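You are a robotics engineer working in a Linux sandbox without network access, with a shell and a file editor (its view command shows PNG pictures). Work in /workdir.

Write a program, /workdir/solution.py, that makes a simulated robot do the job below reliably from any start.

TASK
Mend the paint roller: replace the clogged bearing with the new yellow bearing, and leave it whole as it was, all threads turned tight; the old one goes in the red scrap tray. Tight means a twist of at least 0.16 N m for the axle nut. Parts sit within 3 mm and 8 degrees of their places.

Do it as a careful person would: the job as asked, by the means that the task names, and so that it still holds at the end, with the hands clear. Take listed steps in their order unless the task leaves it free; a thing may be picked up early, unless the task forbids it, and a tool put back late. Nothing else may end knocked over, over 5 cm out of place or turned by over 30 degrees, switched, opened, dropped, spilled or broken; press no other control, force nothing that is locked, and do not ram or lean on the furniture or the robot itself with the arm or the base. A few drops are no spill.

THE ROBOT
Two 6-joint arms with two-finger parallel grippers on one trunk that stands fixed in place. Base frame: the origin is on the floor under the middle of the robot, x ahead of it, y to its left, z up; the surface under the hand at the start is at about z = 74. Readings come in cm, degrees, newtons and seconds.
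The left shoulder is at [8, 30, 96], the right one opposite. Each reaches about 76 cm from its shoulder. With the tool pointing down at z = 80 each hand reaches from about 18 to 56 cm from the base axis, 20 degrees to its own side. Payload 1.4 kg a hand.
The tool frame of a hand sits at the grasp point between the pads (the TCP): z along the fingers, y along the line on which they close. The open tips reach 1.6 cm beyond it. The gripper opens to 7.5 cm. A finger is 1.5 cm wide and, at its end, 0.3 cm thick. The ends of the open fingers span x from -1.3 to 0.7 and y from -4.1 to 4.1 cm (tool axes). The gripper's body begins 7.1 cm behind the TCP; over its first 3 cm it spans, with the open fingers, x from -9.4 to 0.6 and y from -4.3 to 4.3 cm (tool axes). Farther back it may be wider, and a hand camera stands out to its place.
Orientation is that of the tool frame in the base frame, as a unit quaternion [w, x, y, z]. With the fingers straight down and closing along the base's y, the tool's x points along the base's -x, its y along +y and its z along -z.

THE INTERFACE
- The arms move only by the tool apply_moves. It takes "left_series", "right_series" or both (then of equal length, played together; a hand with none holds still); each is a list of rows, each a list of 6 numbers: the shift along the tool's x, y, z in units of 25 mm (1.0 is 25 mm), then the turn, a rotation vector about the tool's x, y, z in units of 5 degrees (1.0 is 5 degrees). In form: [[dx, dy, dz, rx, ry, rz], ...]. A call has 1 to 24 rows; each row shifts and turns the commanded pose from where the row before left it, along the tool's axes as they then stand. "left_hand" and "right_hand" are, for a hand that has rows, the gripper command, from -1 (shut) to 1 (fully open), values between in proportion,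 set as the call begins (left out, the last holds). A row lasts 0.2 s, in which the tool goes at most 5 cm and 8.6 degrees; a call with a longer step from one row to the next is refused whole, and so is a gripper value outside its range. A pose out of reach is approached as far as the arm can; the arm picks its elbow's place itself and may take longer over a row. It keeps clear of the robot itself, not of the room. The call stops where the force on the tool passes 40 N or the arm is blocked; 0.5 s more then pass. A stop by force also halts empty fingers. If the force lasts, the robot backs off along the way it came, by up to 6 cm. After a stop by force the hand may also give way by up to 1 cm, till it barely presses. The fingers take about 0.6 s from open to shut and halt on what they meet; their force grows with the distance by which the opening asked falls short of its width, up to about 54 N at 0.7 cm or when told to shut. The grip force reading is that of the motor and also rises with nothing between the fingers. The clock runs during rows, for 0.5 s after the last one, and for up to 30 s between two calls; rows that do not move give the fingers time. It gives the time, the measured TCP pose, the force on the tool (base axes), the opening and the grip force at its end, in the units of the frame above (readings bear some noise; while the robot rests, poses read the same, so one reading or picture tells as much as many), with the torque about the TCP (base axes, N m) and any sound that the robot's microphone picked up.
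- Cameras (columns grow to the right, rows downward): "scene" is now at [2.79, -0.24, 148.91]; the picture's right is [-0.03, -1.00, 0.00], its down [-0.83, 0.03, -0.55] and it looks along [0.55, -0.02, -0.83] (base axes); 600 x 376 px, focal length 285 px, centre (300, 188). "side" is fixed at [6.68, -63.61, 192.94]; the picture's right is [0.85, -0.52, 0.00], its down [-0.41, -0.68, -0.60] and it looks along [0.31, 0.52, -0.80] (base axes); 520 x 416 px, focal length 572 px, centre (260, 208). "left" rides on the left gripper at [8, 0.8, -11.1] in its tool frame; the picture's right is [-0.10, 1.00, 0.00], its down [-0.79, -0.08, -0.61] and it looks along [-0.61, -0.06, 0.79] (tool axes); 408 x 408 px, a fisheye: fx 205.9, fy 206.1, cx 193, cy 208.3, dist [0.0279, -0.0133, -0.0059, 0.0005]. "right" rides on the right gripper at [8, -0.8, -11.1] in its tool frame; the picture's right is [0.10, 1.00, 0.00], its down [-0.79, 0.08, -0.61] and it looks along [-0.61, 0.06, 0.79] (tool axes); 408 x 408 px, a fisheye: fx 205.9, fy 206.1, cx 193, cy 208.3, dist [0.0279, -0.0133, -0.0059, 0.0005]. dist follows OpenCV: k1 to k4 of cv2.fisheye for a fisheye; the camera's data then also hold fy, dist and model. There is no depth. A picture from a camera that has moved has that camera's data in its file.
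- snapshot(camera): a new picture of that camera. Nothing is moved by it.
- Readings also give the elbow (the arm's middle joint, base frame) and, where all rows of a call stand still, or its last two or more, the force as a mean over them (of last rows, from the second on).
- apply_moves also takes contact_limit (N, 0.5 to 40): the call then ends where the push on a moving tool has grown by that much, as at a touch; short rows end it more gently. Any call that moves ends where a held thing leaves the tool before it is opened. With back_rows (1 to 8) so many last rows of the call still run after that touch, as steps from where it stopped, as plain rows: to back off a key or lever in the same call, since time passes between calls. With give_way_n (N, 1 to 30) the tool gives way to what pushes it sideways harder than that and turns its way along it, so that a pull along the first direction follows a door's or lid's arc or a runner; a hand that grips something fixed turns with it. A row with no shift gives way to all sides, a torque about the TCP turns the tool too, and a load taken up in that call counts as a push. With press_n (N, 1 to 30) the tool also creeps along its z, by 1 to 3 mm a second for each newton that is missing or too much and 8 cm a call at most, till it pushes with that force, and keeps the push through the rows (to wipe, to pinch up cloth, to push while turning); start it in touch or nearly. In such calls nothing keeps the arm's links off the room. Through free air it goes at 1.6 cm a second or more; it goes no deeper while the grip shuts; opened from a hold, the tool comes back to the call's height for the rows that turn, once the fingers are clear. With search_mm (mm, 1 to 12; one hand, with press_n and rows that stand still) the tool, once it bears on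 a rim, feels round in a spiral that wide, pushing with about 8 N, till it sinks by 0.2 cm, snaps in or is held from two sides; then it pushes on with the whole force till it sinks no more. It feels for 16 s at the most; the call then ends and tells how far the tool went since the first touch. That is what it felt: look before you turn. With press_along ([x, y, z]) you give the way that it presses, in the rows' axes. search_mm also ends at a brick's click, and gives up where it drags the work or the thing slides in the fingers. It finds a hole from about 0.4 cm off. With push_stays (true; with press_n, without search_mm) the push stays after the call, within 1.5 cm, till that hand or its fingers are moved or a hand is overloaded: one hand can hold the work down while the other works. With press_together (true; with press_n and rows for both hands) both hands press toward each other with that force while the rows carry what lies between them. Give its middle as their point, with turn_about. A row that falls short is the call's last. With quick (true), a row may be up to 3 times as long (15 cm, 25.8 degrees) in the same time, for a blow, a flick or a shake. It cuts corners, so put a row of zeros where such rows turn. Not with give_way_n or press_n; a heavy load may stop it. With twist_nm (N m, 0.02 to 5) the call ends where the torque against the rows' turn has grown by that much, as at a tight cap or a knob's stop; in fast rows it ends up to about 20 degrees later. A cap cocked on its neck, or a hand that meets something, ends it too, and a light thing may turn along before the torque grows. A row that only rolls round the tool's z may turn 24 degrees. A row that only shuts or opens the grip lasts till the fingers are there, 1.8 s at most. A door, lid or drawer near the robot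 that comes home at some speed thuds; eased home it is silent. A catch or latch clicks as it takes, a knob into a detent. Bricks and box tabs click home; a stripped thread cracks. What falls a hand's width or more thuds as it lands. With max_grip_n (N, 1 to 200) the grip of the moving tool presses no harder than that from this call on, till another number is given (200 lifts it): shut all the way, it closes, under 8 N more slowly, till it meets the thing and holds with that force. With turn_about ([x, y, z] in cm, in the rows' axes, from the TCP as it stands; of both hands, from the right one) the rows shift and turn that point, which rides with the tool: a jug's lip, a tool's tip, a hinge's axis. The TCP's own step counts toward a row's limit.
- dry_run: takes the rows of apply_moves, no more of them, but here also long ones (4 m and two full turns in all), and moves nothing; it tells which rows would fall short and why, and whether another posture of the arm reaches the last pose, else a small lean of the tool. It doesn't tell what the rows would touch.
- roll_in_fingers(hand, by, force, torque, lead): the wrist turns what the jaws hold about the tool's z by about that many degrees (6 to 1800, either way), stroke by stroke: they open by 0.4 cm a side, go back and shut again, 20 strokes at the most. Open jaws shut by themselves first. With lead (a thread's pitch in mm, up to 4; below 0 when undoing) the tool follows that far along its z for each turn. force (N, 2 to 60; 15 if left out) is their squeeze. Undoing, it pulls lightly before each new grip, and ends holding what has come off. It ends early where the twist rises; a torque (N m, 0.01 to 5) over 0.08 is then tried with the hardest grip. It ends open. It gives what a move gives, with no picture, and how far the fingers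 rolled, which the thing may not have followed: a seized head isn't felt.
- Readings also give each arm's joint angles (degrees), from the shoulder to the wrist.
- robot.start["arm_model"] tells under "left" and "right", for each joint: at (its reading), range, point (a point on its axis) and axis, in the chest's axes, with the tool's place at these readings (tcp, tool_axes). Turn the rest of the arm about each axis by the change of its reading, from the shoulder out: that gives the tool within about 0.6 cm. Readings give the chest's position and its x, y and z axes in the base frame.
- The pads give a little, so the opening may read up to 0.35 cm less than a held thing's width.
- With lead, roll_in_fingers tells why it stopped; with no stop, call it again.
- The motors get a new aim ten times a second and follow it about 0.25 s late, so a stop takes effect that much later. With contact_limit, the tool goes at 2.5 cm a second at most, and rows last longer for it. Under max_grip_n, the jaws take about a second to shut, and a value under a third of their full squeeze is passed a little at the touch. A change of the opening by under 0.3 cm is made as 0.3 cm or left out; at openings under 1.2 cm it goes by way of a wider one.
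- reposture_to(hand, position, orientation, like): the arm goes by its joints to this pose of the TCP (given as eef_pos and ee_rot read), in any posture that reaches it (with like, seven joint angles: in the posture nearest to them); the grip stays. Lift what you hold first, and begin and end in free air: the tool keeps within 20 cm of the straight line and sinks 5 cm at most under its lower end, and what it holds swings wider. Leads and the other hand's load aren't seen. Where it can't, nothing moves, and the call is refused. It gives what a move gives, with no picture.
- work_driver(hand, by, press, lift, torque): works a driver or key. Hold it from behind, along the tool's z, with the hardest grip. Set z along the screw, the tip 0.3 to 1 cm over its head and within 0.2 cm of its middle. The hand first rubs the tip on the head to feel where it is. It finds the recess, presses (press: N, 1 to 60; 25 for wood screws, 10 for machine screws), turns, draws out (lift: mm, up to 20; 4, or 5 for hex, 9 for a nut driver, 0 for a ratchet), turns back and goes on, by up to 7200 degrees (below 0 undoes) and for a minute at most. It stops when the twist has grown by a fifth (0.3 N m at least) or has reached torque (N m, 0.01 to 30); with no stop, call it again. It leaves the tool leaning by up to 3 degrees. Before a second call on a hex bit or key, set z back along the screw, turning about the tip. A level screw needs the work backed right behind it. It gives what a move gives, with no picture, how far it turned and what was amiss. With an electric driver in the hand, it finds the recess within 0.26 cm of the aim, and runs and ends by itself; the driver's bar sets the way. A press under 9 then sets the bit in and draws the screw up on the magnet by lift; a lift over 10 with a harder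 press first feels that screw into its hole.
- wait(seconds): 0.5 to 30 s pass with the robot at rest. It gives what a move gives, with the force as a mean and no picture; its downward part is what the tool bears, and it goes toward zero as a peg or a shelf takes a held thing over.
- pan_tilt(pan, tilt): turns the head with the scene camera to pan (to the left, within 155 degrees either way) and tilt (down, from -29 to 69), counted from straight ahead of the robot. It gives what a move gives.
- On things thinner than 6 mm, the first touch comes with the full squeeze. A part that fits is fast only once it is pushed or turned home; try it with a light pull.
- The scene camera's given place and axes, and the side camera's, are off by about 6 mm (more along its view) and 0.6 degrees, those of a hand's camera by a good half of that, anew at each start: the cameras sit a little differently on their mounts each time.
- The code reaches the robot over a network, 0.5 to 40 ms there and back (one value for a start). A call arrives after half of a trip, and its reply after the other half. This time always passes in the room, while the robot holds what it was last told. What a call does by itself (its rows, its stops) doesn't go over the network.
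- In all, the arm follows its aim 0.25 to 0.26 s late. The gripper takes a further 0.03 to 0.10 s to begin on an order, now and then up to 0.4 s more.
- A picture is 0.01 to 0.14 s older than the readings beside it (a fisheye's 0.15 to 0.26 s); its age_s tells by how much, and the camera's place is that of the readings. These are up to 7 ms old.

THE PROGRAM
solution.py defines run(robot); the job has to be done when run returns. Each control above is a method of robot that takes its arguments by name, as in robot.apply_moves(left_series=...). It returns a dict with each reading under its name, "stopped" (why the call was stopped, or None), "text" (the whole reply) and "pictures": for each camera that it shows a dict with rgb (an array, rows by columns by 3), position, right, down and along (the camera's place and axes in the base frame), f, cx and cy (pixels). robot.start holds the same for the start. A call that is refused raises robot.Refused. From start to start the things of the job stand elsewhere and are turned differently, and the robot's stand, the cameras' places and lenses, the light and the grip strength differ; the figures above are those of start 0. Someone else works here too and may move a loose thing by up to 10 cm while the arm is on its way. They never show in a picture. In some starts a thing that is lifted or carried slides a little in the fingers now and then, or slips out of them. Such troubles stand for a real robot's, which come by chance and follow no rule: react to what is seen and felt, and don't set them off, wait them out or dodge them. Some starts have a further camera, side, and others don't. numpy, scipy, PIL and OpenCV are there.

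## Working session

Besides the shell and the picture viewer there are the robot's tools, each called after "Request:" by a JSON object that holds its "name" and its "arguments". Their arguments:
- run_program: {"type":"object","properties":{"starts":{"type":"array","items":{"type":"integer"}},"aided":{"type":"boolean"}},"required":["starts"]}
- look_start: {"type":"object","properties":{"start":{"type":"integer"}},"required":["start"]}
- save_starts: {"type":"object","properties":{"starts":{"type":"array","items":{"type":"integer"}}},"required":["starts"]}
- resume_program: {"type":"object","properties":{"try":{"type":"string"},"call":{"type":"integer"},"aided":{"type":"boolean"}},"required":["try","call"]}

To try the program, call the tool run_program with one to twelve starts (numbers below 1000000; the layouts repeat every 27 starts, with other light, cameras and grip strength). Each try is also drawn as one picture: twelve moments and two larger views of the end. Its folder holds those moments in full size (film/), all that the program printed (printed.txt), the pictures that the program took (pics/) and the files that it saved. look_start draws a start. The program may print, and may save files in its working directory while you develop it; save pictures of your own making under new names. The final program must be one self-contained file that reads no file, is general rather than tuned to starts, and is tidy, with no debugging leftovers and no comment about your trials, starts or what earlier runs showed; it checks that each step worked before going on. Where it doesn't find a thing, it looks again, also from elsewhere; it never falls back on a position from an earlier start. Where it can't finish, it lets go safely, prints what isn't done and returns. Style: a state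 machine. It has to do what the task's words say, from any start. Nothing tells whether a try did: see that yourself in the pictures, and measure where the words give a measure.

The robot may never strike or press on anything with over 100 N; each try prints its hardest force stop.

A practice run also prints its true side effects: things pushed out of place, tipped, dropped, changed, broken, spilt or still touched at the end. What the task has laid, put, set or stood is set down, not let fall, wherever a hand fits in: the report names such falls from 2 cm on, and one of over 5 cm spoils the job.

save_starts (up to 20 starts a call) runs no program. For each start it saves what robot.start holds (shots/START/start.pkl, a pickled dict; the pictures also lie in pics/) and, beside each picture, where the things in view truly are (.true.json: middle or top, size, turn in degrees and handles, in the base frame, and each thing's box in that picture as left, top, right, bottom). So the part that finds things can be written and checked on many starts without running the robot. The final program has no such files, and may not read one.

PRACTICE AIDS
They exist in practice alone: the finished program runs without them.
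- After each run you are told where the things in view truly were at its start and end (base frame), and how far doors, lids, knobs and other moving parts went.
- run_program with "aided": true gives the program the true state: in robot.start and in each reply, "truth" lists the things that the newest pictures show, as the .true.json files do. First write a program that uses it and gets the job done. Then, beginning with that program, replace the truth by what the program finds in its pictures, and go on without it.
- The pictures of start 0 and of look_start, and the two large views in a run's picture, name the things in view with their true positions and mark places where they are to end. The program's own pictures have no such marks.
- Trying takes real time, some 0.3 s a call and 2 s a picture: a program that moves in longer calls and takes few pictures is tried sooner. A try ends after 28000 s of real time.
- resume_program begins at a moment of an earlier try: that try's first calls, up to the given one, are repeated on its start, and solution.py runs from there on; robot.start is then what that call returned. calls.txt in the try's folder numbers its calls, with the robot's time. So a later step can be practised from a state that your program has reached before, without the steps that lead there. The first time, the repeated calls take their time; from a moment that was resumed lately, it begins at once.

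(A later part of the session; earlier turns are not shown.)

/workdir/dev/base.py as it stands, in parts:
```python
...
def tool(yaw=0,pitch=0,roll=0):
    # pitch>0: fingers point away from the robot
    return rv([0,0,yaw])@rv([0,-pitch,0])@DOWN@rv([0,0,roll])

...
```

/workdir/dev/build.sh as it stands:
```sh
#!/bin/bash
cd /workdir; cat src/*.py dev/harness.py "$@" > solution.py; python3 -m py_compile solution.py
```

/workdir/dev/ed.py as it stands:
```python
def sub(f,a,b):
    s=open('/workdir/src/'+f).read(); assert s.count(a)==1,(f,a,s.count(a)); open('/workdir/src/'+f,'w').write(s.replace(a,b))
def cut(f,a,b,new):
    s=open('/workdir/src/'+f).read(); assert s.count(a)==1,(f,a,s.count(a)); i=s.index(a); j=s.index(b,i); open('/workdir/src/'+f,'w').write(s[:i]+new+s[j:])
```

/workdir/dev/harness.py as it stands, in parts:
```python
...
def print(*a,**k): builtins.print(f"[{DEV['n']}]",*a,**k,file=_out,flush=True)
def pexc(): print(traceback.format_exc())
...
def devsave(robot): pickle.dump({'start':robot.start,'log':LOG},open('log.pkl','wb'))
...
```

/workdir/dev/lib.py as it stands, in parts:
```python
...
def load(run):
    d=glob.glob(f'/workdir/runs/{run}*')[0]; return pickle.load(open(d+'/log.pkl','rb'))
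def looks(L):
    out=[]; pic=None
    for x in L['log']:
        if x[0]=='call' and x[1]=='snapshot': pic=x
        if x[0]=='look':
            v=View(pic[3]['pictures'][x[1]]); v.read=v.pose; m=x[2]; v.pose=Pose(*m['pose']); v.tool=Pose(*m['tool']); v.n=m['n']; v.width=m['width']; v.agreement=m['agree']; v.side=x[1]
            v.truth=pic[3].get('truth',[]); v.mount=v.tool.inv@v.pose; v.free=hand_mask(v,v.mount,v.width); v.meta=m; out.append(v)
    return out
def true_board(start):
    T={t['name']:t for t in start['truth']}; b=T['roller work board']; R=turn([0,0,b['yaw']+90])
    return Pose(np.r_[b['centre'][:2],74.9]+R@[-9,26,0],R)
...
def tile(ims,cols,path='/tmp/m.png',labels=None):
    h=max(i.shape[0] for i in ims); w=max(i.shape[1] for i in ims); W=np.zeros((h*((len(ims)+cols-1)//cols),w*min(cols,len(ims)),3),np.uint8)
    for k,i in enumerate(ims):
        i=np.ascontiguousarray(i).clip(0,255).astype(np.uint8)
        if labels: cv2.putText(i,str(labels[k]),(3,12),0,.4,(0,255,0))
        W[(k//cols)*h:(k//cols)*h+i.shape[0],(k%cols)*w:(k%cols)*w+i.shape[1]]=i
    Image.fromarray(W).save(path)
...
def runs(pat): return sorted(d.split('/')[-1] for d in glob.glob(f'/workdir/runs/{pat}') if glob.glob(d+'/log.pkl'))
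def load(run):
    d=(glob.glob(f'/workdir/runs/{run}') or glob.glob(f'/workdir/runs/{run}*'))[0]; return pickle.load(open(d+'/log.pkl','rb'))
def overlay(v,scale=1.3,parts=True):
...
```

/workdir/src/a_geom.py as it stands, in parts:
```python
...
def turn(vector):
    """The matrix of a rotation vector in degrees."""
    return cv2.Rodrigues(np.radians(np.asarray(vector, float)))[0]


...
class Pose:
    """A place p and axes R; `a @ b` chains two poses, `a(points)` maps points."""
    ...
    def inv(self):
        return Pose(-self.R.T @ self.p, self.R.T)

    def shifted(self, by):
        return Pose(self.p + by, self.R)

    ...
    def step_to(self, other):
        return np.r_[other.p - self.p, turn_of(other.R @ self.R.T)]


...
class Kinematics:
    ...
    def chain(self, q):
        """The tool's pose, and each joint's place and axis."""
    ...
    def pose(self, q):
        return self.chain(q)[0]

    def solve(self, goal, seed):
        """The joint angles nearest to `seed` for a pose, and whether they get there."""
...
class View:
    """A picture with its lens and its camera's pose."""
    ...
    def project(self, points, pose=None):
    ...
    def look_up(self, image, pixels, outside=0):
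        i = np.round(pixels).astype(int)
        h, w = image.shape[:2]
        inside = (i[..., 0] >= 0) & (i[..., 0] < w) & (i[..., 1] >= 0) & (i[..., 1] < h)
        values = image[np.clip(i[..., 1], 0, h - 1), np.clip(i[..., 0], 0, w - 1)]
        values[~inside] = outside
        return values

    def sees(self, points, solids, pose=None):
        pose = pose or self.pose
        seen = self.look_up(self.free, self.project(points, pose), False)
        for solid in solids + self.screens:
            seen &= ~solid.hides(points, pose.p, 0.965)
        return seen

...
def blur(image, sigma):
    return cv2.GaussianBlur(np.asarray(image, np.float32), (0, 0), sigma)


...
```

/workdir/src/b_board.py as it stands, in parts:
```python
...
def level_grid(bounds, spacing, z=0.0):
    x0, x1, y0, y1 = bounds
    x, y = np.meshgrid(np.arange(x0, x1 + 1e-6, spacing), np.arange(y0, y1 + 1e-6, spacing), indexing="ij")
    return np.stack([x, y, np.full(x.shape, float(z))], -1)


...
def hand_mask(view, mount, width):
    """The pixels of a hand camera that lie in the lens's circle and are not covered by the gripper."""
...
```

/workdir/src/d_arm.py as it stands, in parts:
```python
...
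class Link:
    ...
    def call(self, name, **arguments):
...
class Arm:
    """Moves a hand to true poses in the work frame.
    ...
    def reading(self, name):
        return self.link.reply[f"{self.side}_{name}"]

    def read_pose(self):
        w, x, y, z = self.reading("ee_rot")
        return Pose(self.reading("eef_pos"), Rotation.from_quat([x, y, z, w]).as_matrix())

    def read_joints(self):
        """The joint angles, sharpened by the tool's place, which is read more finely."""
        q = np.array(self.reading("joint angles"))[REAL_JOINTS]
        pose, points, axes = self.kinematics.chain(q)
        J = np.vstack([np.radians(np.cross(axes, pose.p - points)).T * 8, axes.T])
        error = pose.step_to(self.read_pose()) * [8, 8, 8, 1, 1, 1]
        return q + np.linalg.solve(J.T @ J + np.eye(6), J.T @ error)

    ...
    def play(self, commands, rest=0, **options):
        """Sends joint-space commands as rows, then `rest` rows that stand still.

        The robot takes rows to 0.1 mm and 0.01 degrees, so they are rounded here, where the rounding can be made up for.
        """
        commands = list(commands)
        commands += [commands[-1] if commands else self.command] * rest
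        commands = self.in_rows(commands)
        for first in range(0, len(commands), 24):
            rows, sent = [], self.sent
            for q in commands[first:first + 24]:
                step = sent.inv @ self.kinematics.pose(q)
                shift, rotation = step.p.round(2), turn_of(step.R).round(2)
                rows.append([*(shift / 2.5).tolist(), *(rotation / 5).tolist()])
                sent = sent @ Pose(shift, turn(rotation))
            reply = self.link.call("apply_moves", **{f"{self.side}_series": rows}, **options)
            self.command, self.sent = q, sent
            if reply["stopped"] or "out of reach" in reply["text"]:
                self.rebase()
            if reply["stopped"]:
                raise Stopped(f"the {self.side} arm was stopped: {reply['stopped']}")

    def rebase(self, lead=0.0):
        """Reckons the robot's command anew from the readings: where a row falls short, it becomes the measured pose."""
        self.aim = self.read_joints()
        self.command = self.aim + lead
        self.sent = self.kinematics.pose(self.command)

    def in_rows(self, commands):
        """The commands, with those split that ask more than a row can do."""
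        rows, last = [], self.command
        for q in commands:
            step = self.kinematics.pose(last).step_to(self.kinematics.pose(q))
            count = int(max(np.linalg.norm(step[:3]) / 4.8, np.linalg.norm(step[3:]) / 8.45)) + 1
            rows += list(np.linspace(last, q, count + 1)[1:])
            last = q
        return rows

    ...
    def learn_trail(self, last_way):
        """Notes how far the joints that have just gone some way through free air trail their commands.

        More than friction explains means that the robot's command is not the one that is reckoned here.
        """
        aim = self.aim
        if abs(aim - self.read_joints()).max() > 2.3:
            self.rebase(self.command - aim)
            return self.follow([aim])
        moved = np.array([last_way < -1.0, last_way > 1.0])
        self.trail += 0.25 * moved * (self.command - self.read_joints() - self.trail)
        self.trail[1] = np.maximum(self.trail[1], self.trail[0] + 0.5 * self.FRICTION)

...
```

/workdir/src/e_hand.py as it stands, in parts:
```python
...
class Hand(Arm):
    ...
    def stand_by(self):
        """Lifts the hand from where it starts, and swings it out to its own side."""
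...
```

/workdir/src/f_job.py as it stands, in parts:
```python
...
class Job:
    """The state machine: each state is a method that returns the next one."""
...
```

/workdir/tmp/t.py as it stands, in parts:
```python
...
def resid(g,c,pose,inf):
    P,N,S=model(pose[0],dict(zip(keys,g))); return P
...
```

```bash
cd /workdir; cat dev/calls.py | head -20; python3 - <<'E'
import pickle,numpy as np
np.set_printoptions(precision=2,suppress=True,linewidth=200)
L=pickle.load(open(f'runs/036_start44/log.pkl','rb')); c=[x for x in L['log'] if x[0]=='call']
for i in range(716,736):
    x=c[i]; r=x[3]
    if x[1]=='snapshot': continue
    rows=np.array(x[2].get('left_series',[[0]*6]))
    print(i+1,len(rows),np.array(r['left_joint angles']),np.array(r['left_eef_pos']),r['left_wrist_force'],r['left_width'],'| rows',(rows[:,:3]*2.5).round(2).tolist()[:4])
E
```

```text
import sys,pickle
for f in ('a_geom',): exec(open(f'/workdir/src/{f}.py').read())
np.set_printoptions(precision=2, suppress=True, linewidth=220)
L=pickle.load(open(sys.argv[1]+'/log.pkl','rb')); a,b=int(sys.argv[2]),int(sys.argv[3]); h=sys.argv[4] if len(sys.argv)>4 else 'left'
def rp(r):
    w,x,y,z=r[h+'_ee_rot']; return Pose(r[h+'_eef_pos'],Rotation.from_quat([x,y,z,w]).as_matrix())
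n=0; C=rp(L['start'])
for x in L['log']:
    if x[0]!='call': continue
    n+=1
    _,name,k,r=x
    s=k.get(h+'_series')
    for row in s or []: C=C@Pose(np.array(row[:3])*2.5,turn(np.array(row[3:])*5))
    if not a<=n<=b or name in('snapshot','wait','pan_tilt'): continue
    print(n,(len(s),round(float(np.abs(s).sum()),1),k.get(h+'_hand')) if s else (name,k),r['clock'],r[h+'_eef_pos'],'cmd-read',rp(r).step_to(C),'F',r[h+'_wrist_force'],r[h+'_width'],r['stopped'] or '', [l for l in r['text'].split('\n')[1:] if not l.startswith(('left','right','chest','head'))] or '')
717 3 [10.7 12.9  0.  98.6 61.2 91.8 21.6] [37.12 23.   93.92] [-0.8, 0.1, -2.5] 7.5 | rows [[-0.0, 0.0, 0.0], [-0.0, 0.0, 0.0], [-0.0, 0.0, 0.0]]
718 10 [ 12.6  13.    0.   98.6  61.7  83.5 -32.5] [37.38 23.44 93.82] [-2.3, 0.1, -1.5] 7.5 | rows [[-0.61, 0.2, 0.75], [0.23, -0.44, -0.02], [0.05, 0.02, -0.0], [0.05, 0.03, -0.01]]
719 12 [ 12.7  16.2   0.  109.1  48.4  83.3 -32.4] [37.09 23.42 87.62] [-0.1, -0.5, 2.5] 7.5 | rows [[0.19, 0.05, 1.14], [0.16, 0.0, 0.74], [0.11, 0.02, 0.54], [0.1, 0.01, 0.53]]
720 4 [ 12.6  16.2   0.  109.1  48.4  83.4 -32.4] [37.15 23.5  87.62] [-1.1, -0.2, -0.3] 7.5 | rows [[-0.26, 0.46, -0.59], [0.0, 0.0, -0.0], [-0.19, -0.31, 0.04], [0.39, 0.18, -0.09]]
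721 4 [ 12.5  16.2   0.  109.1  48.1  83.  -32.4] [37.21 23.39 87.65] [1.7, -0.6, 0.6] 7.5 | rows [[-0.4, -0.06, 0.08], [0.0, -0.0, -0.0], [0.0, -0.0, -0.0], [0.35, -0.02, -0.07]]
722 4 [ 12.6  16.2   0.  109.1  48.2  82.8 -32.4] [37.15 23.33 87.65] [1.5, -0.2, -0.1] 7.5 | rows [[-0.26, 0.28, 0.0], [-0.0, -0.0, 0.0], [-0.19, -0.3, 0.05], [0.49, 0.1, -0.11]]
723 4 [ 12.6  16.2   0.  109.1  48.   82.8 -32.4] [37.23 23.31 87.64] [1.0, -0.8, 0.9] 7.5 | rows [[-0.39, 0.16, 0.07], [-0.0, 0.0, -0.0], [-0.0, 0.0, -0.0], [0.35, -0.23, -0.07]]
724 4 [ 12.5  16.2   0.  109.1  48.1  82.9 -32.4] [37.23 23.34 87.65] [0.9, -0.6, -1.2] 7.5 | rows [[-0.41, 0.27, 0.08], [0.0, -0.0, -0.0], [0.0, -0.0, -0.0], [0.41, -0.27, -0.08]]
725 4 [ 12.4  16.2   0.  109.1  48.3  82.8 -32.4] [37.18 23.39 87.65] [-2.4, 0.2, -1.4] 7.5 | rows [[-0.39, 0.3, 0.05], [-0.0, -0.0, 0.0], [-0.14, -0.23, 0.04], [0.54, -0.04, -0.12]]
726 4 [ 12.4  16.2   0.  109.1  48.   82.7 -32.6] [37.28 23.4  87.64] [0.9, -0.4, 0.1] 7.5 | rows [[-0.38, 0.29, 0.07], [0.0, 0.0, -0.0], [-0.19, -0.24, 0.04], [0.59, -0.03, -0.13]]
727 4 [ 12.3  16.2   0.  109.1  48.2  82.5 -32.7] [37.2  23.39 87.65] [0.7, -1.2, 0.1] 7.5 | rows [[-0.39, 0.29, 0.07], [-0.0, 0.0, 0.0], [-0.24, -0.37, 0.06], [0.64, 0.1, -0.15]]
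728 4 [ 12.4  16.2   0.  109.1  48.3  82.6 -32.6] [37.13 23.35 87.66] [1.4, -0.4, -0.4] 7.5 | rows [[-0.42, 0.25, 0.07], [0.0, -0.0, -0.0], [-0.18, -0.29, 0.04], [0.58, 0.02, -0.13]]
729 4 [ 12.3  16.2   0.  109.1  48.4  82.5 -32.7] [37.12 23.38 87.65] [-1.0, 0.3, -0.2] 7.5 | rows [[-0.43, 0.22, 0.07], [-0.0, -0.0, 0.0], [-0.14, -0.23, 0.04], [0.54, -0.04, -0.12]]
730 4 [ 12.4  16.2   0.  109.1  48.4  82.5 -32.7] [37.13 23.38 87.65] [-0.6, -1.1, -0.8] 7.5 | rows [[-0.39, 0.29, 0.07], [0.0, -0.0, 0.0], [-0.15, -0.24, 0.04], [0.55, -0.03, -0.12]]
731 4 [ 12.4  16.2   0.  109.1  48.1  82.3 -32.6] [37.22 23.23 87.66] [-1.5, 0.3, -1.2] 7.5 | rows [[-0.4, 0.27, 0.07], [0.0, -0.0, -0.0], [-0.17, -0.27, 0.04], [0.57, -0.0, -0.13]]
732 3 [ 12.4  16.2   0.  109.1  48.1  82.3 -32.7] [37.25 23.27 87.67] [0.3, -0.1, 0.6] 5.57 | rows [[0.0, -0.0, 0.0], [0.0, -0.0, 0.0], [0.0, -0.0, 0.0]]
733 1 [ 12.4  16.2   0.  109.1  48.1  82.3 -32.7] [37.25 23.27 87.67] [0.9, -0.3, 0.3] 5.57 | rows [[0.0, -0.0, 0.0]]
734 2 [ 12.3  16.2   0.  109.1  48.3  82.3 -32.7] [37.15 23.32 87.66] [0.3, 0.4, -0.6] 5.57 | rows [[0.23, -0.26, -0.06], [0.0, -0.0, -0.0]]
735 3 [ 12.4  16.2   0.  109.   48.7  82.3 -32.7] [37.01 23.33 87.67] [-3.0, 0.1, 0.4] 7.48 | rows [[0.0, -0.0, -0.0], [0.0, -0.0, -0.0], [0.0, -0.0, -0.0]]
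736 9 [ 12.7  13.2   0.   99.1  61.3  83.2 -32.3] [37.3  23.35 93.52] [0.4, 0.4, -2.5] 7.48 | rows [[-0.37, 0.05, -1.28], [-0.17, -0.02, -0.72], [-0.16, -0.02, -0.73], [-0.16, -0.0, -0.72]]
```

```bash
cd /workdir; for s in 44 41; do echo == $s; sed -n '/STOPPED/,/\] centre_sleeve/p' runs/036_start$s/out.txt | grep -v "fit " | cut -c1-190; done; for s in 42 51 52 57 67 66 49 53; do echo == $s;  sed -n '/centre_sleeve/,/\] scrap/p' runs/036_start$s/out.txt | grep "settle\|fit sleeve" | cut -c1-170; done
```

```text
== 44
[685] STOPPED stopped in row 21 (left hand): the held thing left the tool; the commanded pose is now the measured one
[685] tighten
[690]     = measure_nut 0.01
[692]     after turn_wrist tcp [-0.67  0.19 16.66] lag [-0.  -0.5  0.3 -0.6  0.5  0.8] F [2.9, -1.1, 0.9] T [-0.03, -0.02, -0.06] w 3.81 0.1
[705]       settle 12 calls [ 0.42 -0.16 -0.32] -> [ 0.36 -0.04 -0.06] 1.4 deg
[707]     after shut tcp [-0.65  0.02 16.14] lag [-0.1  0.2 -0.4 -0.6  0.3 -0.1] F [-0.4, -1.8, 0.2] T [0.17, 0.05, 0.03] w 2.52 54.9
[708]     after turn_wrist tcp [-0.68 -0.12 16.15] lag [ 0.  -0.5  0.1 -1.3 -0.  -1.7] F [3.7, -1.3, 1.2] T [0.11, 0.12, 0.19] w 2.52 54.9
[709]     after turn_wrist tcp [-0.68 -0.13 16.15] lag [ 0.2 -0.5  0.1 -1.4 -0.4 -3. ] F [2.5, -1.3, -0.5] T [0.1, 0.01, 0.5] w 2.52 55.1
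[709]  let_go nut [-0.14  0.04 14.02]
[714]     = measure_nut 0.02
[714] centre_sleeve
== 41
[711] STOPPED stopped in row 6 (left hand): the held thing left the tool; the commanded pose is now the measured one
[711] tighten
[716]     = measure_nut 0.05
[718]     after turn_wrist tcp [-0.5   0.3  16.75] lag [-0.1  0.4 -0.1 -0.2 -0.4  0.6] F [-0.3, 0.1, 0.0] T [-0.06, -0.01, -0.09] w 3.81 0.0
[731]       settle 12 calls [ 0.15 -0.43 -0.46] -> [ 0.13 -0.34 -0.12] 1.1 deg
[733]     after shut tcp [-0.36  0.1  16.19] lag [ 0.  -0.2  0.1 -0.3 -0.1 -0. ] F [-1.2, 0.4, -0.8] T [-0.08, -0.06, -0.05] w 2.59 46.2
[734]     after turn_wrist tcp [-0.39 -0.1  16.22] lag [ 0.1 -0.8  0.5 -0.9 -0.4 -1.6] F [5.8, -1.8, 1.7] T [-0.09, 0.08, 0.25] w 2.59 46.3
[735]     after turn_wrist tcp [-0.38 -0.11 16.22] lag [ 0.2 -0.8  0.5 -1.  -0.6 -2.8] F [2.8, -1.8, -0.5] T [-0.05, 0.04, 0.37] w 2.59 46.2
[735]  let_go nut [-0.12  0.02 14.05]
[740]     = measure_nut 0.03
[740] centre_sleeve
== 42
[730]      fit sleeve [-0.09  0.05  3.48] tilt 0.3 moved [-0.03  0.01 -0.02] agree 0.93 col 0.94 | err [-0.11  0.06  0.03] tilt 0 foot 3.5
[735]       settle 2 calls [ 0.05  0.16 -0.1 ] -> [-0.02 -0.01 -0.05] 0.4 deg
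[742]      fit sleeve [-0.14  0.02  3.49] tilt 0.2 moved [-0.07 -0.01 -0.01] agree 0.88 col 0.95 | err [-0.05  0.03  0.04] tilt 0 foot 3.5
== 51
[660]      fit sleeve [-0.01 -0.08  3.49] tilt 0.3 moved [ 0.02 -0.11 -0.01] agree 0.92 col 0.94 | err [-0.03  0.01  0.04] tilt 0 foot 3.5
[663]       settle 0 calls [-0.05  0.03 -0.28] -> [-0.05  0.03 -0.28] 0.3 deg
[670]      fit sleeve [ 0.01 -0.11  3.49] tilt 0.3 moved [ 0.03 -0.15 -0.01] agree 0.88 col 0.95 | err [-0.12  0.08  0.04] tilt 0 foot 3.5
[675]       settle 2 calls [-0.11  0.08 -0.25] -> [-0.04  0.03  0.14] 0.4 deg
[682]      fit sleeve [-0.02 -0.04  3.49] tilt 0.2 moved [ 0.   -0.09 -0.01] agree 0.92 col 0.95 | err [-0.04  0.06  0.04] tilt 0 foot 3.5
[686]       settle 1 calls [-0.11 -0.04 -0.27] -> [ 0.04 -0.    0.3 ] 0.7 deg
== 52
[753]      fit sleeve [-0.11 -0.02  3.49] tilt 0.2 moved [-0.09 -0.01 -0.01] agree 0.94 col 0.96 | err [-0.03  0.09  0.04] tilt 0 foot 3.5
== 57
[797]      fit sleeve [-0.11  0.06  3.49] tilt 0.3 moved [-0.07 -0.03 -0.01] agree 0.94 col 0.89 | err [-0.03  0.06  0.04] tilt 0 foot 3.5
== 67
[835]      fit sleeve [ 0.04 -0.18  3.48] tilt 0.6 moved [ 0.03 -0.18 -0.02] agree 0.84 col 0.96 | err [-0.05 -0.11  0.03] tilt 0 foot 3.5
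[850]       settle 12 calls [-0.1   0.26  0.08] -> [-0.15 -0.05 -0.07] 2.1 deg
[857]      fit sleeve [ 0.02 -0.05  3.49] tilt 0.2 moved [ 0.01 -0.06 -0.01] agree 0.92 col 0.95 | err [-0.09  0.08  0.04] tilt 0 foot 3.5
[872]       settle 12 calls [-0.23  0.15  0.19] -> [-0.19  0.24  0.25] 1.9 deg
[879]      fit sleeve [ 0.07 -0.08  3.5 ] tilt 0.3 moved [ 0.05 -0.1  -0.  ] agree 0.72 col 0.95 | err [-0.04  0.03  0.05] tilt 0 foot 3.5
[894]       settle 12 calls [-0.17  0.01 -0.24] -> [-0.12  0.06  0.3 ] 2.0 deg
== 66
[1113]      fit sleeve [0.03 0.01 3.51] tilt 0.3 moved [0.02 0.01 0.01] agree 0.86 col 0.94 | err [ 0.04 -0.09  0.06] tilt 0 foot 3.5
[1128]       settle 12 calls [ 0.33 -0.02 -0.59] -> [ 0.39 -0.09 -0.24] 1.1 deg
[1135]      fit sleeve [0.06 0.05 3.51] tilt 0.1 moved [0.03 0.08 0.01] agree 0.85 col 0.94 | err [ 0.05 -0.04  0.06] tilt 0 foot 3.5
[1150]       settle 12 calls [ 0.45  0.03 -0.43] -> [ 0.38  0.13 -0.36] 1.2 deg
[1157]      fit sleeve [-0.26 -0.1   3.51] tilt 0.2 moved [-0.29 -0.13  0.01] agree 0.79 col 0.89 | err [ 0.01 -0.04 -0.04] tilt 0 foot 3.5
[1172]       settle 12 calls [ 0.35 -0.01 -0.51] -> [ 0.38  0.13 -0.28] 1.3 deg
== 49
[731]      fit sleeve [ 0.09 -0.04  3.49] tilt 0.3 moved [ 0.08 -0.04 -0.01] agree 0.92 col 0.95 | err [-0.13  0.05  0.04] tilt 0 foot 3.5
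[746]       settle 12 calls [ 0.58 -0.19 -0.04] -> [ 0.31 -0.19 -0.05] 0.7 deg
[753]      fit sleeve [-0.29 -0.11  3.48] tilt 0.6 moved [-0.3  -0.1  -0.02] agree 0.73 col 0.97 | err [-0.11 -0.06  0.03] tilt 0 foot 3.5
[768]       settle 12 calls [ 0.63 -0.12 -0.16] -> [ 0.28 -0.13 -0.14] 1.1 deg
[775]      fit sleeve [-0.27 -0.1   3.49] tilt 0.1 moved [-0.26 -0.05 -0.01] agree 0.89 col 0.95 | err [-0.08  0.01  0.04] tilt 0 foot 3.5
[790]       settle 12 calls [ 0.61 -0.18 -0.13] -> [ 0.35 -0.08  0.02] 1.5 deg
== 53
[793]      fit sleeve [-0.02  0.04  3.49] tilt 0.1 moved [-0.03  0.01 -0.01] agree 0.94 col 0.95 | err [-0.02  0.04  0.04] tilt 0 foot 3.5
```

```bash
cd /workdir; cat > dev/wrench.py <<'E'
exec(open('/workdir/dev/lib.py').read())
def series(run,side):
    L=load(run); S=L['start']; K=Kinematics(S,side)
    class Lk: pass
    a=Arm.__new__(Arm); a.link=Lk(); a.side=side; a.kinematics=K; a.link.reply=S
    cmd=a.read_joints(); sent=K.pose(cmd); out=[]; n=0; stops=0
    for x in L['log']:
        if x[0]!='call': continue
        n+=1; _,name,k,r=x
        if side+'_eef_pos' not in r: continue
        a.link.reply=r
        for row in k.get(side+'_series',[]): sent=sent@Pose(np.array(row[:3])*2.5,turn(np.array(row[3:])*5))
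        if side+'_series' in k: cmd=K.solve(sent,a.read_joints())[0]
        if side+'_series' in k and (r['stopped'] or 'out of reach' in r['text']): cmd=a.read_joints(); sent=K.pose(cmd); stops+=1
        q=a.read_joints(); tool,pts,ax=K.chain(q)
        F=np.array(r.get(side+'_mean force',r[side+'_wrist_force'])); T=np.array(r[side+'_ft_torque'])
        tau=np.cross(ax,(tool.p-pts)/100)@F+ax@T
        out.append((n,name=='wait',side+'_mean force' in r,stops,side+'_series' in k,*(cmd-q),*tau,*q))
    return np.array(out,float)
if __name__=='__main__':
  for run,side in (('036_start47','left'),('036_start51','left'),('036_start44','left'),('036_start67','right'),('036_start57','left'),('036_start93','right')):
    D=series(run,side); m=(D[:,1]==1)&(D[:,3]==0); lag,tau=D[m,5:11],D[m,11:17]
    fit=np.array([np.polyfit(lag[:,j],tau[:,j],1) for j in range(6)]); res=tau-lag*fit[:,0]-fit[:,1]
    print(run,m.sum(),'K',fit[:,0].round(3),'bias(deg)',fit[:,1]/fit[:,0],'resid(deg)',res.std(0)/abs(fit[:,0]))
    for s in np.unique(D[:,3])[1:]:
        m=(D[:,1]==1)&(D[:,3]==s)
        if m.any(): print('    after stop',int(s),'at',int(D[D[:,3]==s][0,0]),m.sum(),'offset',np.median((D[m,11:17]-fit[:,1])/fit[:,0]-D[m,5:11],0))
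E
python3 dev/wrench.py
```

```text
036_start47 108 K [-0.78 -0.25 -1.07  0.23 -0.06 -0.07] bias(deg) [ 0.05  0.17  0.14 -0.5  -0.05  0.14] resid(deg) [0.16 2.38 0.64 2.81 1.25 0.84]
036_start51 110 K [-0.83 -0.28 -1.24  0.29 -0.1  -0.  ] bias(deg) [-0.04  0.17  0.2  -0.51  0.01  4.33] resid(deg) [ 0.18  1.98  0.51  2.16  0.76 14.28]
036_start44 96 K [-0.57 -0.52 -0.83  0.06 -0.07 -0.05] bias(deg) [-0.06  0.06  0.1  -0.04 -0.01 -0.03] resid(deg) [0.24 0.93 0.66 7.22 1.21 1.11]
    after stop 1 at 685 24 offset [ 0.03 -0.46 -1.27  5.02  1.57  0.19]
036_start67 102 K [-0.85 -0.35 -1.22  0.49 -0.12 -0.06] bias(deg) [ 0.05  0.36  0.    0.01  0.02 -0.  ] resid(deg) [0.2  2.08 0.71 1.55 0.57 1.52]
    after stop 1 at 798 15 offset [-0.22 -1.44  0.04  0.47 -0.14  0.39]
036_start57 124 K [-0.75 -0.35 -1.25  0.34 -0.08 -0.05] bias(deg) [-0.06  0.24  0.18 -0.5   0.12  0.13] resid(deg) [0.19 1.8  0.49 1.93 1.   1.21]
036_start93 95 K [-0.79 -0.58 -1.29  0.23 -0.05 -0.09] bias(deg) [-0.04  0.01 -0.03  0.33  0.27 -0.11] resid(deg) [0.16 0.84 0.42 2.05 1.49 0.53]
    after stop 1 at 671 21 offset [ 0.05 -0.45 -0.67  1.03  0.04 -0.18]
```

```bash
cd /workdir; cat > dev/x5.py <<'E'
def run(robot):
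    try:
        job=Job(robot); h=job.hands[0]
        h.stand_by()
        def band(tag):
            c=h.command.copy(); out=[]
            for s in (1,-1):
                h.play([c+s*2.5],1); h.play(np.linspace(c+s*2.5,c,6)[1:],1); out.append(h.command-h.read_joints())
            print(tag,'lags',out[0],out[1],'middle',(out[0]+out[1])/2)
        band('start'); band('again')
        for k,shift in enumerate(((0,0,0),(0,0,1.0),(0,0,0),(1,0,0))):
            h.play([h.command+np.array([1,-1,1,-1,1,-1])*(-1)**k*2],1)
            want=h.read_pose().shifted(shift); x,y,z,w=Rotation.from_matrix(want.R).as_quat(); q0=h.read_joints()
            t=h.link.reply['clock']
            r=h.link.call('reposture_to',hand='left',position=want.p.tolist(),orientation=[w,x,y,z],like=list(h.reading('joint angles')))
            print('reposture',shift,'took',r['clock']-t,'left',h.read_pose().step_to(want),'moved',h.read_joints()-q0,[l for l in r['text'].split('\n')[1:] if not l.startswith(('left_','right','chest','head'))],r['stopped'])
            h.command=h.kinematics.solve(h.kinematics.pose(q0).shifted(shift),q0)[0]; h.sent=h.kinematics.pose(h.command)
            print('  lag if target',h.command-h.read_joints())
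            band('  after')
    except Exception: pexc()
    finally: devsave(robot)
E
dev/build.sh dev/x5.py
```

```text
(no output)
```

Request:
{"name": "run_program", "arguments": {"starts": [0], "aided": true}}

```text
start 0: the program ran to its end; ended at 43 s after 34 calls; force stops 0; side effects: none; picture: runs/037_start0/film.png
truly, at the start (base frame, cm): new yellow bearing middle [45.8, 1.6, 75.7], turned -177.0 degrees; short roller sleeve middle [43.0, 23.0, 83.3], turned -90.0 degrees; black end bearing middle [43.0, 23.0, 88.3], turned -90.0 degrees; axle nut middle [43.0, 23.0, 89.7], turned -90.0 degrees; clogged bearing middle [43.0, 23.0, 78.7], turned -90.0 degrees; roller scrap top [51.0, -28.5, 75.3], turned -90.0 degrees; red scrap tray middle [51.0, -28.5, 76.0], turned -90.0 degrees; clamped roller frame middle [50.7, 23.0, 82.6], turned -90.0 degrees; roller work board middle [52.0, -3.0, 74.4], turned -90.0 degrees; wax pot middle [74.7, 32.0, 77.1], turned -90.0 degrees; green touch-up pot middle [74.7, 24.0, 77.5], turned -90.0 degrees
truly, at the end (base frame, cm): new yellow bearing middle [45.8, 1.6, 75.7], turned -177.0 degrees; short roller sleeve middle [43.0, 23.0, 83.3], turned -90.0 degrees; black end bearing middle [43.0, 23.0, 88.3], turned -90.0 degrees; axle nut middle [43.0, 23.0, 89.7], turned -90.0 degrees; clogged bearing middle [43.0, 23.0, 78.7], turned -90.0 degrees; roller scrap top [51.0, -28.5, 75.3], turned -90.0 degrees; red scrap tray middle [51.0, -28.5, 76.0], turned -90.0 degrees; roller work board middle [52.0, -3.0, 74.4], turned -90.0 degrees; clamped roller frame middle [50.7, 23.0, 82.6], turned -90.0 degrees
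```

```bash
cd /workdir; cat runs/037_start0/out.txt | cut -c1-330
```

```text
[6] start lags [-0.31 -0.72 -0.79 -0.55 -0.71 -0.76] [0.15 0.37 0.4  0.54 0.35 0.35] middle [-0.08 -0.17 -0.19 -0.   -0.18 -0.2 ]
[10] again lags [-0.12 -1.18 -0.06 -0.83 -0.49 -0.23] [0.12 0.72 0.53 0.52 0.51 0.13] middle [-0.   -0.23  0.24 -0.15  0.01 -0.05]
[12] reposture (0, 0, 0) took 0.6999999999999993 left [ 0.04 -0.02  0.03  0.11  0.03 -0.11] moved [-0.13  0.09 -0.04  0.09 -0.12 -0.01] [] None
[12]   lag if target [ 0.13 -0.09  0.04 -0.09  0.12  0.01]
[16]   after lags [-0.13 -1.02 -0.39 -0.69 -0.54 -0.13] [0.28 0.91 0.2  0.68 0.47 0.6 ] middle [ 0.08 -0.06 -0.09 -0.   -0.04  0.24]
[18] reposture (0, 0, 1.0) took 0.6999999999999993 left [-0.03  0.01  0.27 -0.14  0.08  0.11] moved [ 0.09  0.02 -1.71  1.56  0.08 -0.06] [] None
[18]   lag if target [-0.09  0.13 -0.77  0.76 -0.08  0.06]
[22]   after lags [-0.19 -0.96 -0.25 -1.04 -0.5  -0.47] [0.42 1.05 0.15 0.75 0.63 0.66] middle [ 0.12  0.04 -0.05 -0.14  0.07  0.09]
[24] reposture (0, 0, 0) took 0.6999999999999993 left [ 0.03 -0.01  0.02  0.11  0.03 -0.22] moved [-0.15  0.03  0.01  0.03 -0.17  0.09] [] None
[24]   lag if target [ 0.15 -0.03 -0.01 -0.03  0.17 -0.09]
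[28]   after lags [-0.14 -1.3  -0.31 -0.75 -0.32 -0.51] [0.37 0.89 0.45 0.6  0.69 0.59] middle [ 0.12 -0.21  0.07 -0.08  0.18  0.04]
[30] reposture (1, 0, 0) took 0.7000000000000028 left [ 0.2  -0.2  -0.1  -0.36  0.37 -0.  ] moved [ 0.49  1.31 -2.09  0.23  0.05  0.49] [] None
[30]   lag if target [ 0.41  0.64 -0.57  0.46 -0.04  0.41]
[34]   after lags [-0.17 -0.96 -0.78 -0.43 -0.64 -0.39] [0.21 0.77 0.36 0.74 0.46 0.14] middle [ 0.02 -0.1  -0.21  0.15 -0.09 -0.12]
```

```bash
cd /workdir; python3 - <<'E'
exec(open('/workdir/dev/ed.py').read())
cut('d_arm.py','''    def rebase(''','''    def in_rows''','''    def rebase(self):
        """After a row has fallen short, the robot's command is not known exactly: makes it the pose that is read."""
        self.command = self.aim = self.read_joints()
        self.sent = self.kinematics.pose(self.command)
        with suppress(Trouble):
            self.link.call("reposture_to", hand=self.side, position=list(self.reading("eef_pos")),
                           orientation=list(self.reading("ee_rot")), like=list(self.reading("joint angles")))

''')
sub('d_arm.py','''> 2.3:
            self.rebase(self.command - aim)''','''> 1.8:
            self.rebase()''')
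E
sed -n '/^\[793\] scrap/,/^\[846\]/p' runs/036_start53/out.txt | cut -c1-200 | head -40
cat > /tmp/t4.py <<'E'
exec(open('/workdir/dev/lib.py').read())
L=load('036_start53'); V=[v for v in looks(L) if 793<v.n<850]
print([(v.n,round(v.agreement,2)) for v in V])
tile([overlay(v,1.0,False) for v in V[:8]],4,labels=[f'{v.n} {v.agreement:.2f}' for v in V[:8]])
E
python3 /tmp/t4.py
```

```text
[793] scrap
[793]  park
[793]   travel [-16.46  25.77  22.88]
[795]  calibrate [  4. -44.   0.]
[796]   travel [ -6.27 -46.22  21.25]
[799]    low board agreement 0.24
[800]   travel [ -6.27 -46.22  21.25]
[803]    low board agreement 0.16
[803]   travel [ -6.27 -46.22  21.25]
[806]    low board agreement 0.19
[806]   travel [ -6.27 -46.22  21.25]
[809]    low board agreement 0.21
[809]   travel [ -6.27 -46.22  21.25]
[812]    low board agreement 0.15
[813]   travel [ -7.29 -42.5   21.25]
[816]    low board agreement 0.11
[817]   travel [ -7.29 -42.5   21.25]
[820]    low board agreement 0.06
[820]   travel [ -7.29 -42.5   21.25]
[823]    low board agreement 0.3
[823]   travel [ -7.29 -42.5   21.25]
[826]    low board agreement 0.21
[826]   travel [ -7.29 -42.5   21.25]
[829]    low board agreement 0.1
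[830]   travel [ -8.5  -39.34  21.25]
[833]    low board agreement 0.14
[834]   travel [ -8.5  -39.34  21.25]
[837]    low board agreement 0.12
[837]   travel [ -8.5  -39.34  21.25]
[840]    low board agreement 0.23
[840]   travel [ -8.5  -39.34  21.25]
[843]    low board agreement 0.2
[843]   travel [ -8.5  -39.34  21.25]
[846]    low board agreement 0.1
[(799, np.float64(0.24)), (803, np.float64(0.16)), (806, np.float64(0.19)), (809, np.float64(0.21)), (812, np.float64(0.15)), (816, np.float64(0.11)), (820, np.float64(0.06)), (823, np.float64(0.3)), (826, np.float64(0.21)), (829, np.float64(0.1)), (833, np.float64(0.14)), (837, np.float64(0.12)), (840, np.float64(0.23)), (843, np.float64(0.2)), (846, np.float64(0.1))]
```

View /tmp/m.png

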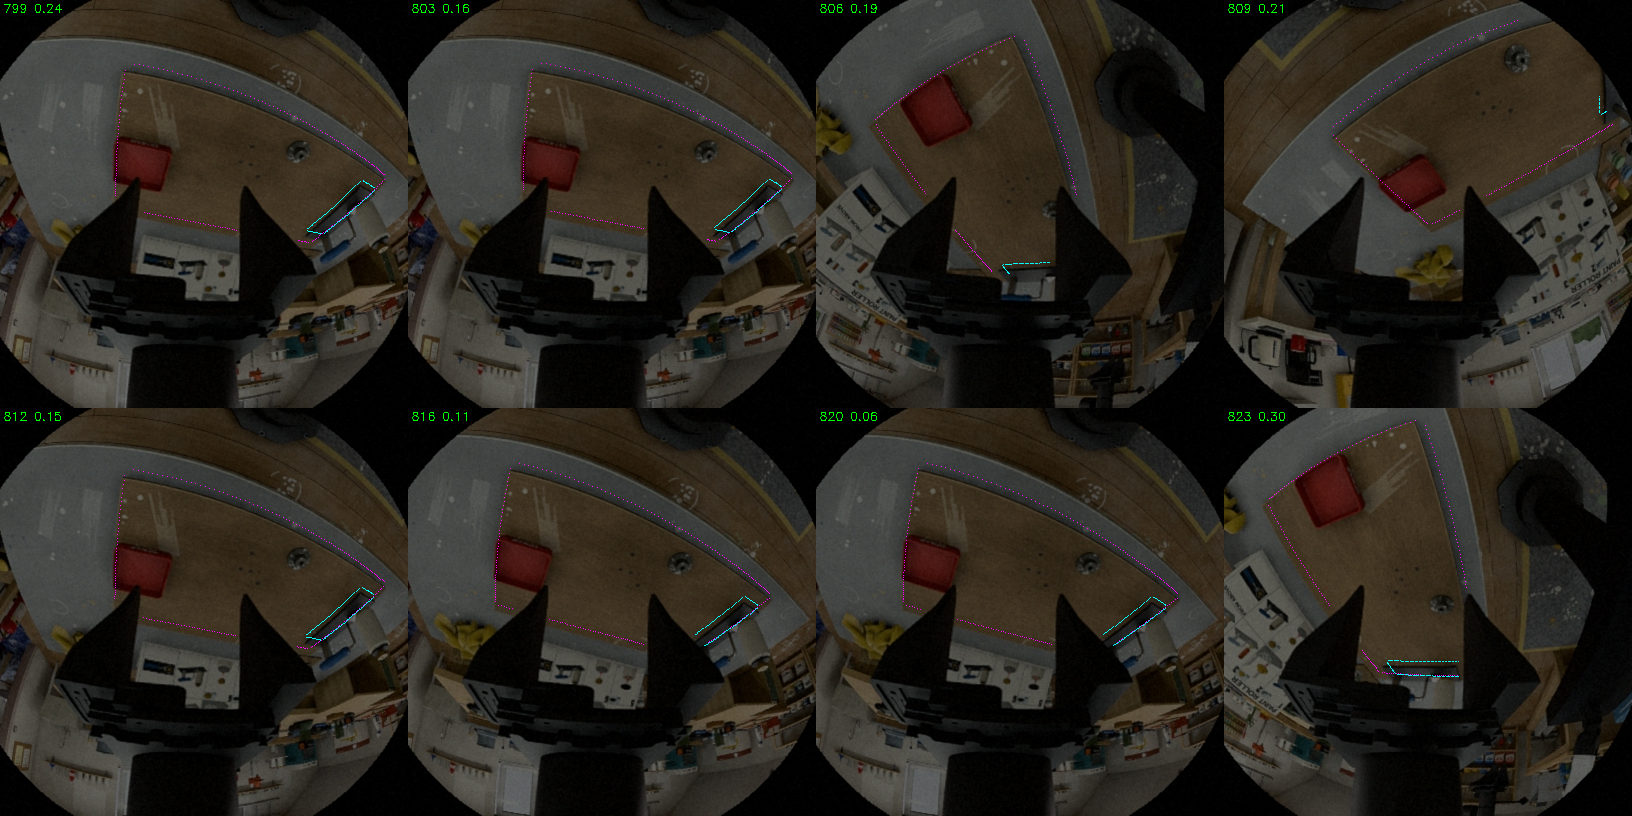

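Request:
{"name": "save_starts", "arguments": {"starts": [200,201,202,203,204,205,206,207,208,209,210,211,212,213,214,215,216,217,218,219]}}

```text
shots/200: start.pkl, pics/000_scene.true.json, pics/000_right.true.json, pics/000_left.true.json, pics/000_side.true.json
shots/201: start.pkl, pics/000_scene.true.json, pics/000_right.true.json, pics/000_left.true.json, pics/000_side.true.json
shots/202: start.pkl, pics/000_scene.true.json, pics/000_right.true.json, pics/000_left.true.json, pics/000_side.true.json
shots/203: start.pkl, pics/000_scene.true.json, pics/000_right.true.json, pics/000_left.true.json, pics/000_side.true.json
shots/204: start.pkl, pics/000_scene.true.json, pics/000_right.true.json, pics/000_left.true.json, pics/000_side.true.json
shots/205: start.pkl, pics/000_scene.true.json, pics/000_right.true.json, pics/000_left.true.json, pics/000_side.true.json
shots/206: start.pkl, pics/000_scene.true.json, pics/000_right.true.json, pics/000_left.true.json, pics/000_side.true.json
shots/207: start.pkl, pics/000_scene.true.json, pics/000_right.true.json, pics/000_left.true.json, pics/000_side.true.json
shots/208: start.pkl, pics/000_scene.true.json, pics/000_right.true.json, pics/000_left.true.json, pics/000_side.true.json
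shots/209: start.pkl, pics/000_scene.true.json, pics/000_right.true.json, pics/000_left.true.json, pics/000_side.true.json
shots/210: start.pkl, pics/000_scene.true.json, pics/000_right.true.json, pics/000_left.true.json, pics/000_side.true.json
shots/211: start.pkl, pics/000_scene.true.json, pics/000_right.true.json, pics/000_left.true.json, pics/000_side.true.json
shots/212: start.pkl, pics/000_scene.true.json, pics/000_right.true.json, pics/000_left.true.json, pics/000_side.true.json
shots/213: start.pkl, pics/000_scene.true.json, pics/000_right.true.json, pics/000_left.true.json, pics/000_side.true.json
shots/214: start.pkl, pics/000_scene.true.json, pics/000_right.true.json, pics/000_left.true.json, pics/000_side.true.json
shots/215: start.pkl, pics/000_scene.true.json, pics/000_right.true.json, pics/000_left.true.json, pics/000_side.true.json
shots/216: start.pkl, pics/000_scene.true.json, pics/000_right.true.json, pics/000_left.true.json, pics/000_side.true.json
shots/217: start.pkl, pics/000_scene.true.json, pics/000_right.true.json, pics/000_left.true.json, pics/000_side.true.json
shots/218: start.pkl, pics/000_scene.true.json, pics/000_right.true.json, pics/000_left.true.json, pics/000_side.true.json
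shots/219: start.pkl, pics/000_scene.true.json, pics/000_right.true.json, pics/000_left.true.json, pics/000_side.true.json
```

```bash
cd /workdir; cat > dev/expo.py <<'E'
exec(open('/workdir/dev/lib.py').read())
def shot(n):
    S=pickle.load(open(f'/workdir/shots/{n}/start.pkl','rb'))
    T={t['name']:t for f in sorted(glob.glob(f'/workdir/shots/{n}/pics/*.true.json')) for t in json.load(open(f))['things']}
    return S,true_board({'truth':list(T.values())})
STARTS=sorted(int(d.split('/')[-1]) for d in glob.glob('/workdir/shots/*'))
if __name__=='__main__':
  rows=[]
  for n in STARTS:
    S,B=shot(n)
    for cam in('scene','left','right'):
        v=View(S['pictures'][cam]); v.rgb=np.asarray(S['pictures'][cam]['rgb'],np.float32); v.pose=B.inv@v.pose
        if cam!='scene': v.free=hand_mask(v,Pose(S[cam+'_eef_pos'],Rotation.from_quat(np.roll(S[cam+'_ee_rot'],-1)).as_matrix()).inv@B@v.pose,7.5)
        g=level_grid((-6,24,-43,-6),1).reshape(-1,3); g=g[v.sees(g,[])]
        w=np.median(v.look_up(v.rgb,v.project(g)),0) if len(g)>50 else np.full(3,np.nan)
        px=v.rgb[v.free]; f=v.rgb.mean(2); noise=np.median(abs(f-blur(f,1))[v.free]); sharp=np.percentile(abs(f-blur(f,1))[v.free],99)
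        rows.append((n,cam,w,np.percentile(px.mean(1),75),px.mean(0),noise,sharp))
  for cam in('scene','left','right'):
    R=[r for r in rows if r[1]==cam]; R.sort(key=lambda r:r[3]); print(cam,len(R))
    for r in R[:6]+[R[len(R)//2]]+R[-4:]: print('  ',r[0],'wood',r[2],'p75 %.0f'%r[3],'mean',r[4].round(),'noise %.1f sharp %.0f'%r[5:7])
    c=np.array([np.log(r[2][2]/r[2][0]) for r in R]); k=np.argsort(c); print('  cast b/r',[(R[i][0],round(c[i],2)) for i in k[:4]],np.nanmedian(c),[(R[i][0],round(c[i],2)) for i in k[np.isfinite(c[k])][-4:]])
E
python3 dev/expo.py
```

```text
scene 80
   219 wood [139. 120.  84.] p75 128 mean [108. 105.  90.] noise 1.7 sharp 55
   15 wood [138. 118.  82.] p75 132 mean [115. 112.  97.] noise 1.8 sharp 43
   93 wood [131. 104.  63.] p75 133 mean [113. 100.  75.] noise 2.0 sharp 54
   19 wood [133. 107.  74.] p75 134 mean [105.  95.  81.] noise 1.6 sharp 53
   46 wood [145. 118.  80.] p75 136 mean [112. 103.  85.] noise 1.3 sharp 32
   211 wood [144.  120.   85.5] p75 136 mean [115. 106.  90.] noise 1.5 sharp 31
   29 wood [169. 143.  99.] p75 165 mean [136. 129. 110.] noise 1.6 sharp 44
   18 wood [164. 143. 107.] p75 189 mean [138. 134. 120.] noise 2.0 sharp 72
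   214 wood [182. 150. 110.] p75 189 mean [148. 138. 124.] noise 1.8 sharp 73
   215 wood [167. 141. 103.] p75 189 mean [136. 130. 118.] noise 2.1 sharp 77
   11 wood [192. 153. 104.] p75 194 mean [156. 138. 112.] noise 2.7 sharp 73
  cast b/r [(120, np.float32(-0.78)), (17, np.float32(-0.74)), (93, np.float32(-0.73)), (204, np.float32(-0.73))] -0.5510955 [(22, np.float32(-0.43)), (18, np.float32(-0.43)), (12, np.float32(-0.42)), (31, np.float32(-0.41))]
left 80
   51 wood [135. 116. 100.] p75 103 mean [96. 84. 67.] noise 1.2 sharp 25
   93 wood [nan nan nan] p75 127 mean [124. 108.  80.] noise 1.5 sharp 18
   213 wood [162. 140. 113.] p75 131 mean [123. 110.  84.] noise 1.4 sharp 22
   28 wood [121. 104.  77.] p75 137 mean [111. 107.  97.] noise 1.2 sharp 32
   25 wood [135. 108.  69.] p75 137 mean [122. 109.  86.] noise 1.5 sharp 23
   46 wood [180. 155. 114.] p75 139 mean [132. 117.  91.] noise 1.4 sharp 23
   34 wood [165. 135.  91.] p75 165 mean [146. 134. 111.] noise 0.8 sharp 13
   210 wood [191.  163.  118.5] p75 201 mean [171. 161. 140.] noise 0.9 sharp 26
   27 wood [176. 153. 115.] p75 207 mean [164. 163. 152.] noise 1.2 sharp 29
   214 wood [194. 167. 125.] p75 208 mean [175. 167. 149.] noise 1.7 sharp 25
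   206 wood [179. 148. 101.] p75 210 mean [174. 169. 149.] noise 1.4 sharp 26
  cast b/r [(17, np.float64(-0.73)), (204, np.float64(-0.7)), (216, np.float64(-0.69)), (7, np.float64(-0.68))] -0.47241781651973724 [(24, np.float64(-0.28)), (45, np.float64(-0.27)), (211, np.float64(-0.26)), (22, np.float64(-0.26))]
right 80
   53 wood [60. 48. 31.] p75 59 mean [55. 48. 39.] noise 1.2 sharp 11
   94 wood [110.  90.  62.] p75 99 mean [108.  96.  76.] noise 0.8 sharp 17
   201 wood [119.  98.  68.] p75 109 mean [116. 104.  82.] noise 1.2 sharp 21
   202 wood [124. 103.  71.] p75 112 mean [123. 110.  86.] noise 1.3 sharp 29
   25 wood [129. 106.  72.] p75 125 mean [119. 106.  85.] noise 1.6 sharp 22
   40 wood [139. 117.  83.] p75 126 mean [138. 124.  99.] noise 0.8 sharp 15
   213 wood [173. 151. 114.] p75 171 mean [145. 136. 116.] noise 1.1 sharp 27
   4 wood [189. 168. 133.] p75 210 mean [176. 169. 156.] noise 1.2 sharp 40
   49 wood [224. 180. 132.] p75 218 mean [194. 172. 146.] noise 0.7 sharp 16
   11 wood [217. 181. 135.] p75 222 mean [195. 177. 150.] noise 1.2 sharp 41
   203 wood [252. 224. 174.] p75 251 mean [221. 203. 180.] noise 1.4 sharp 25
  cast b/r [(120, np.float32(-0.73)), (53, np.float32(-0.66)), (93, np.float32(-0.66)), (42, np.float32(-0.63))] -0.4766261 [(38, np.float32(-0.35)), (4, np.float32(-0.35)), (22, np.float32(-0.31)), (12, np.float32(-0.28))]
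```

```bash
cd /workdir; cat > /tmp/t5.py <<'E'
exec(open('/workdir/dev/lib.py').read())
allr=[]
for run in runs('036*'):
    L=load(run); out={}
    for v in looks(L)[:170:3]:
        g=level_grid((-6,24,-43,-6),1).reshape(-1,3); g=g[v.sees(g,[])]
        if len(g)<50: continue
        w=np.median(v.look_up(v.rgb,v.project(g)),0); p=np.percentile(v.rgb.mean(2),80)
        out.setdefault(v.side,[]).append((w[0],p,w[0]/p))
    for s,o in out.items():
        o=np.array(o); print(run,s,len(o),'woodR %.0f p80 %.0f..%.0f ratio %.2f (%.2f..%.2f)'%(np.median(o[:,0]),o[:,1].min(),o[:,1].max(),np.median(o[:,2]),o[:,2].min(),o[:,2].max()))
E
python3 /tmp/t5.py
```

```text
036_start41 left 34 woodR 159 p80 129..183 ratio 0.93 (0.91..1.19)
036_start41 right 5 woodR 152 p80 140..178 ratio 0.94 (0.89..1.09)
036_start42 left 34 woodR 162 p80 123..190 ratio 0.95 (0.91..1.27)
036_start42 right 5 woodR 163 p80 137..171 ratio 1.06 (0.96..1.19)
036_start44 left 34 woodR 162 p80 128..192 ratio 0.97 (0.91..1.18)
036_start44 right 6 woodR 162 p80 134..187 ratio 0.97 (0.88..1.22)
036_start47 left 31 woodR 157 p80 114..189 ratio 0.96 (0.91..1.23)
036_start47 right 5 woodR 171 p80 152..182 ratio 0.98 (0.94..1.09)
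036_start49 left 33 woodR 179 p80 142..194 ratio 1.00 (0.97..1.17)
036_start49 right 7 woodR 217 p80 176..220 ratio 1.04 (0.98..1.20)
036_start51 left 32 woodR 120 p80 99..145 ratio 0.95 (0.90..1.20)
036_start51 right 5 woodR 139 p80 125..155 ratio 0.94 (0.90..1.12)
036_start52 left 33 woodR 149 p80 127..195 ratio 0.88 (0.73..1.16)
036_start52 right 5 woodR 150 p80 158..173 ratio 0.93 (0.88..1.09)
036_start53 left 37 woodR 151 p80 122..180 ratio 0.98 (0.92..1.18)
036_start53 right 20 woodR 60 p80 54..68 ratio 1.02 (0.93..1.10)
036_start57 left 36 woodR 141 p80 107..165 ratio 0.96 (0.92..1.26)
036_start57 right 5 woodR 156 p80 141..164 ratio 1.05 (0.95..1.10)
036_start66 right 55 woodR 172 p80 135..207 ratio 1.10 (0.12..1.20)
036_start67 right 39 woodR 155 p80 133..196 ratio 0.95 (0.13..1.14)
036_start93 right 39 woodR 158 p80 134..194 ratio 1.08 (0.13..1.21)
```

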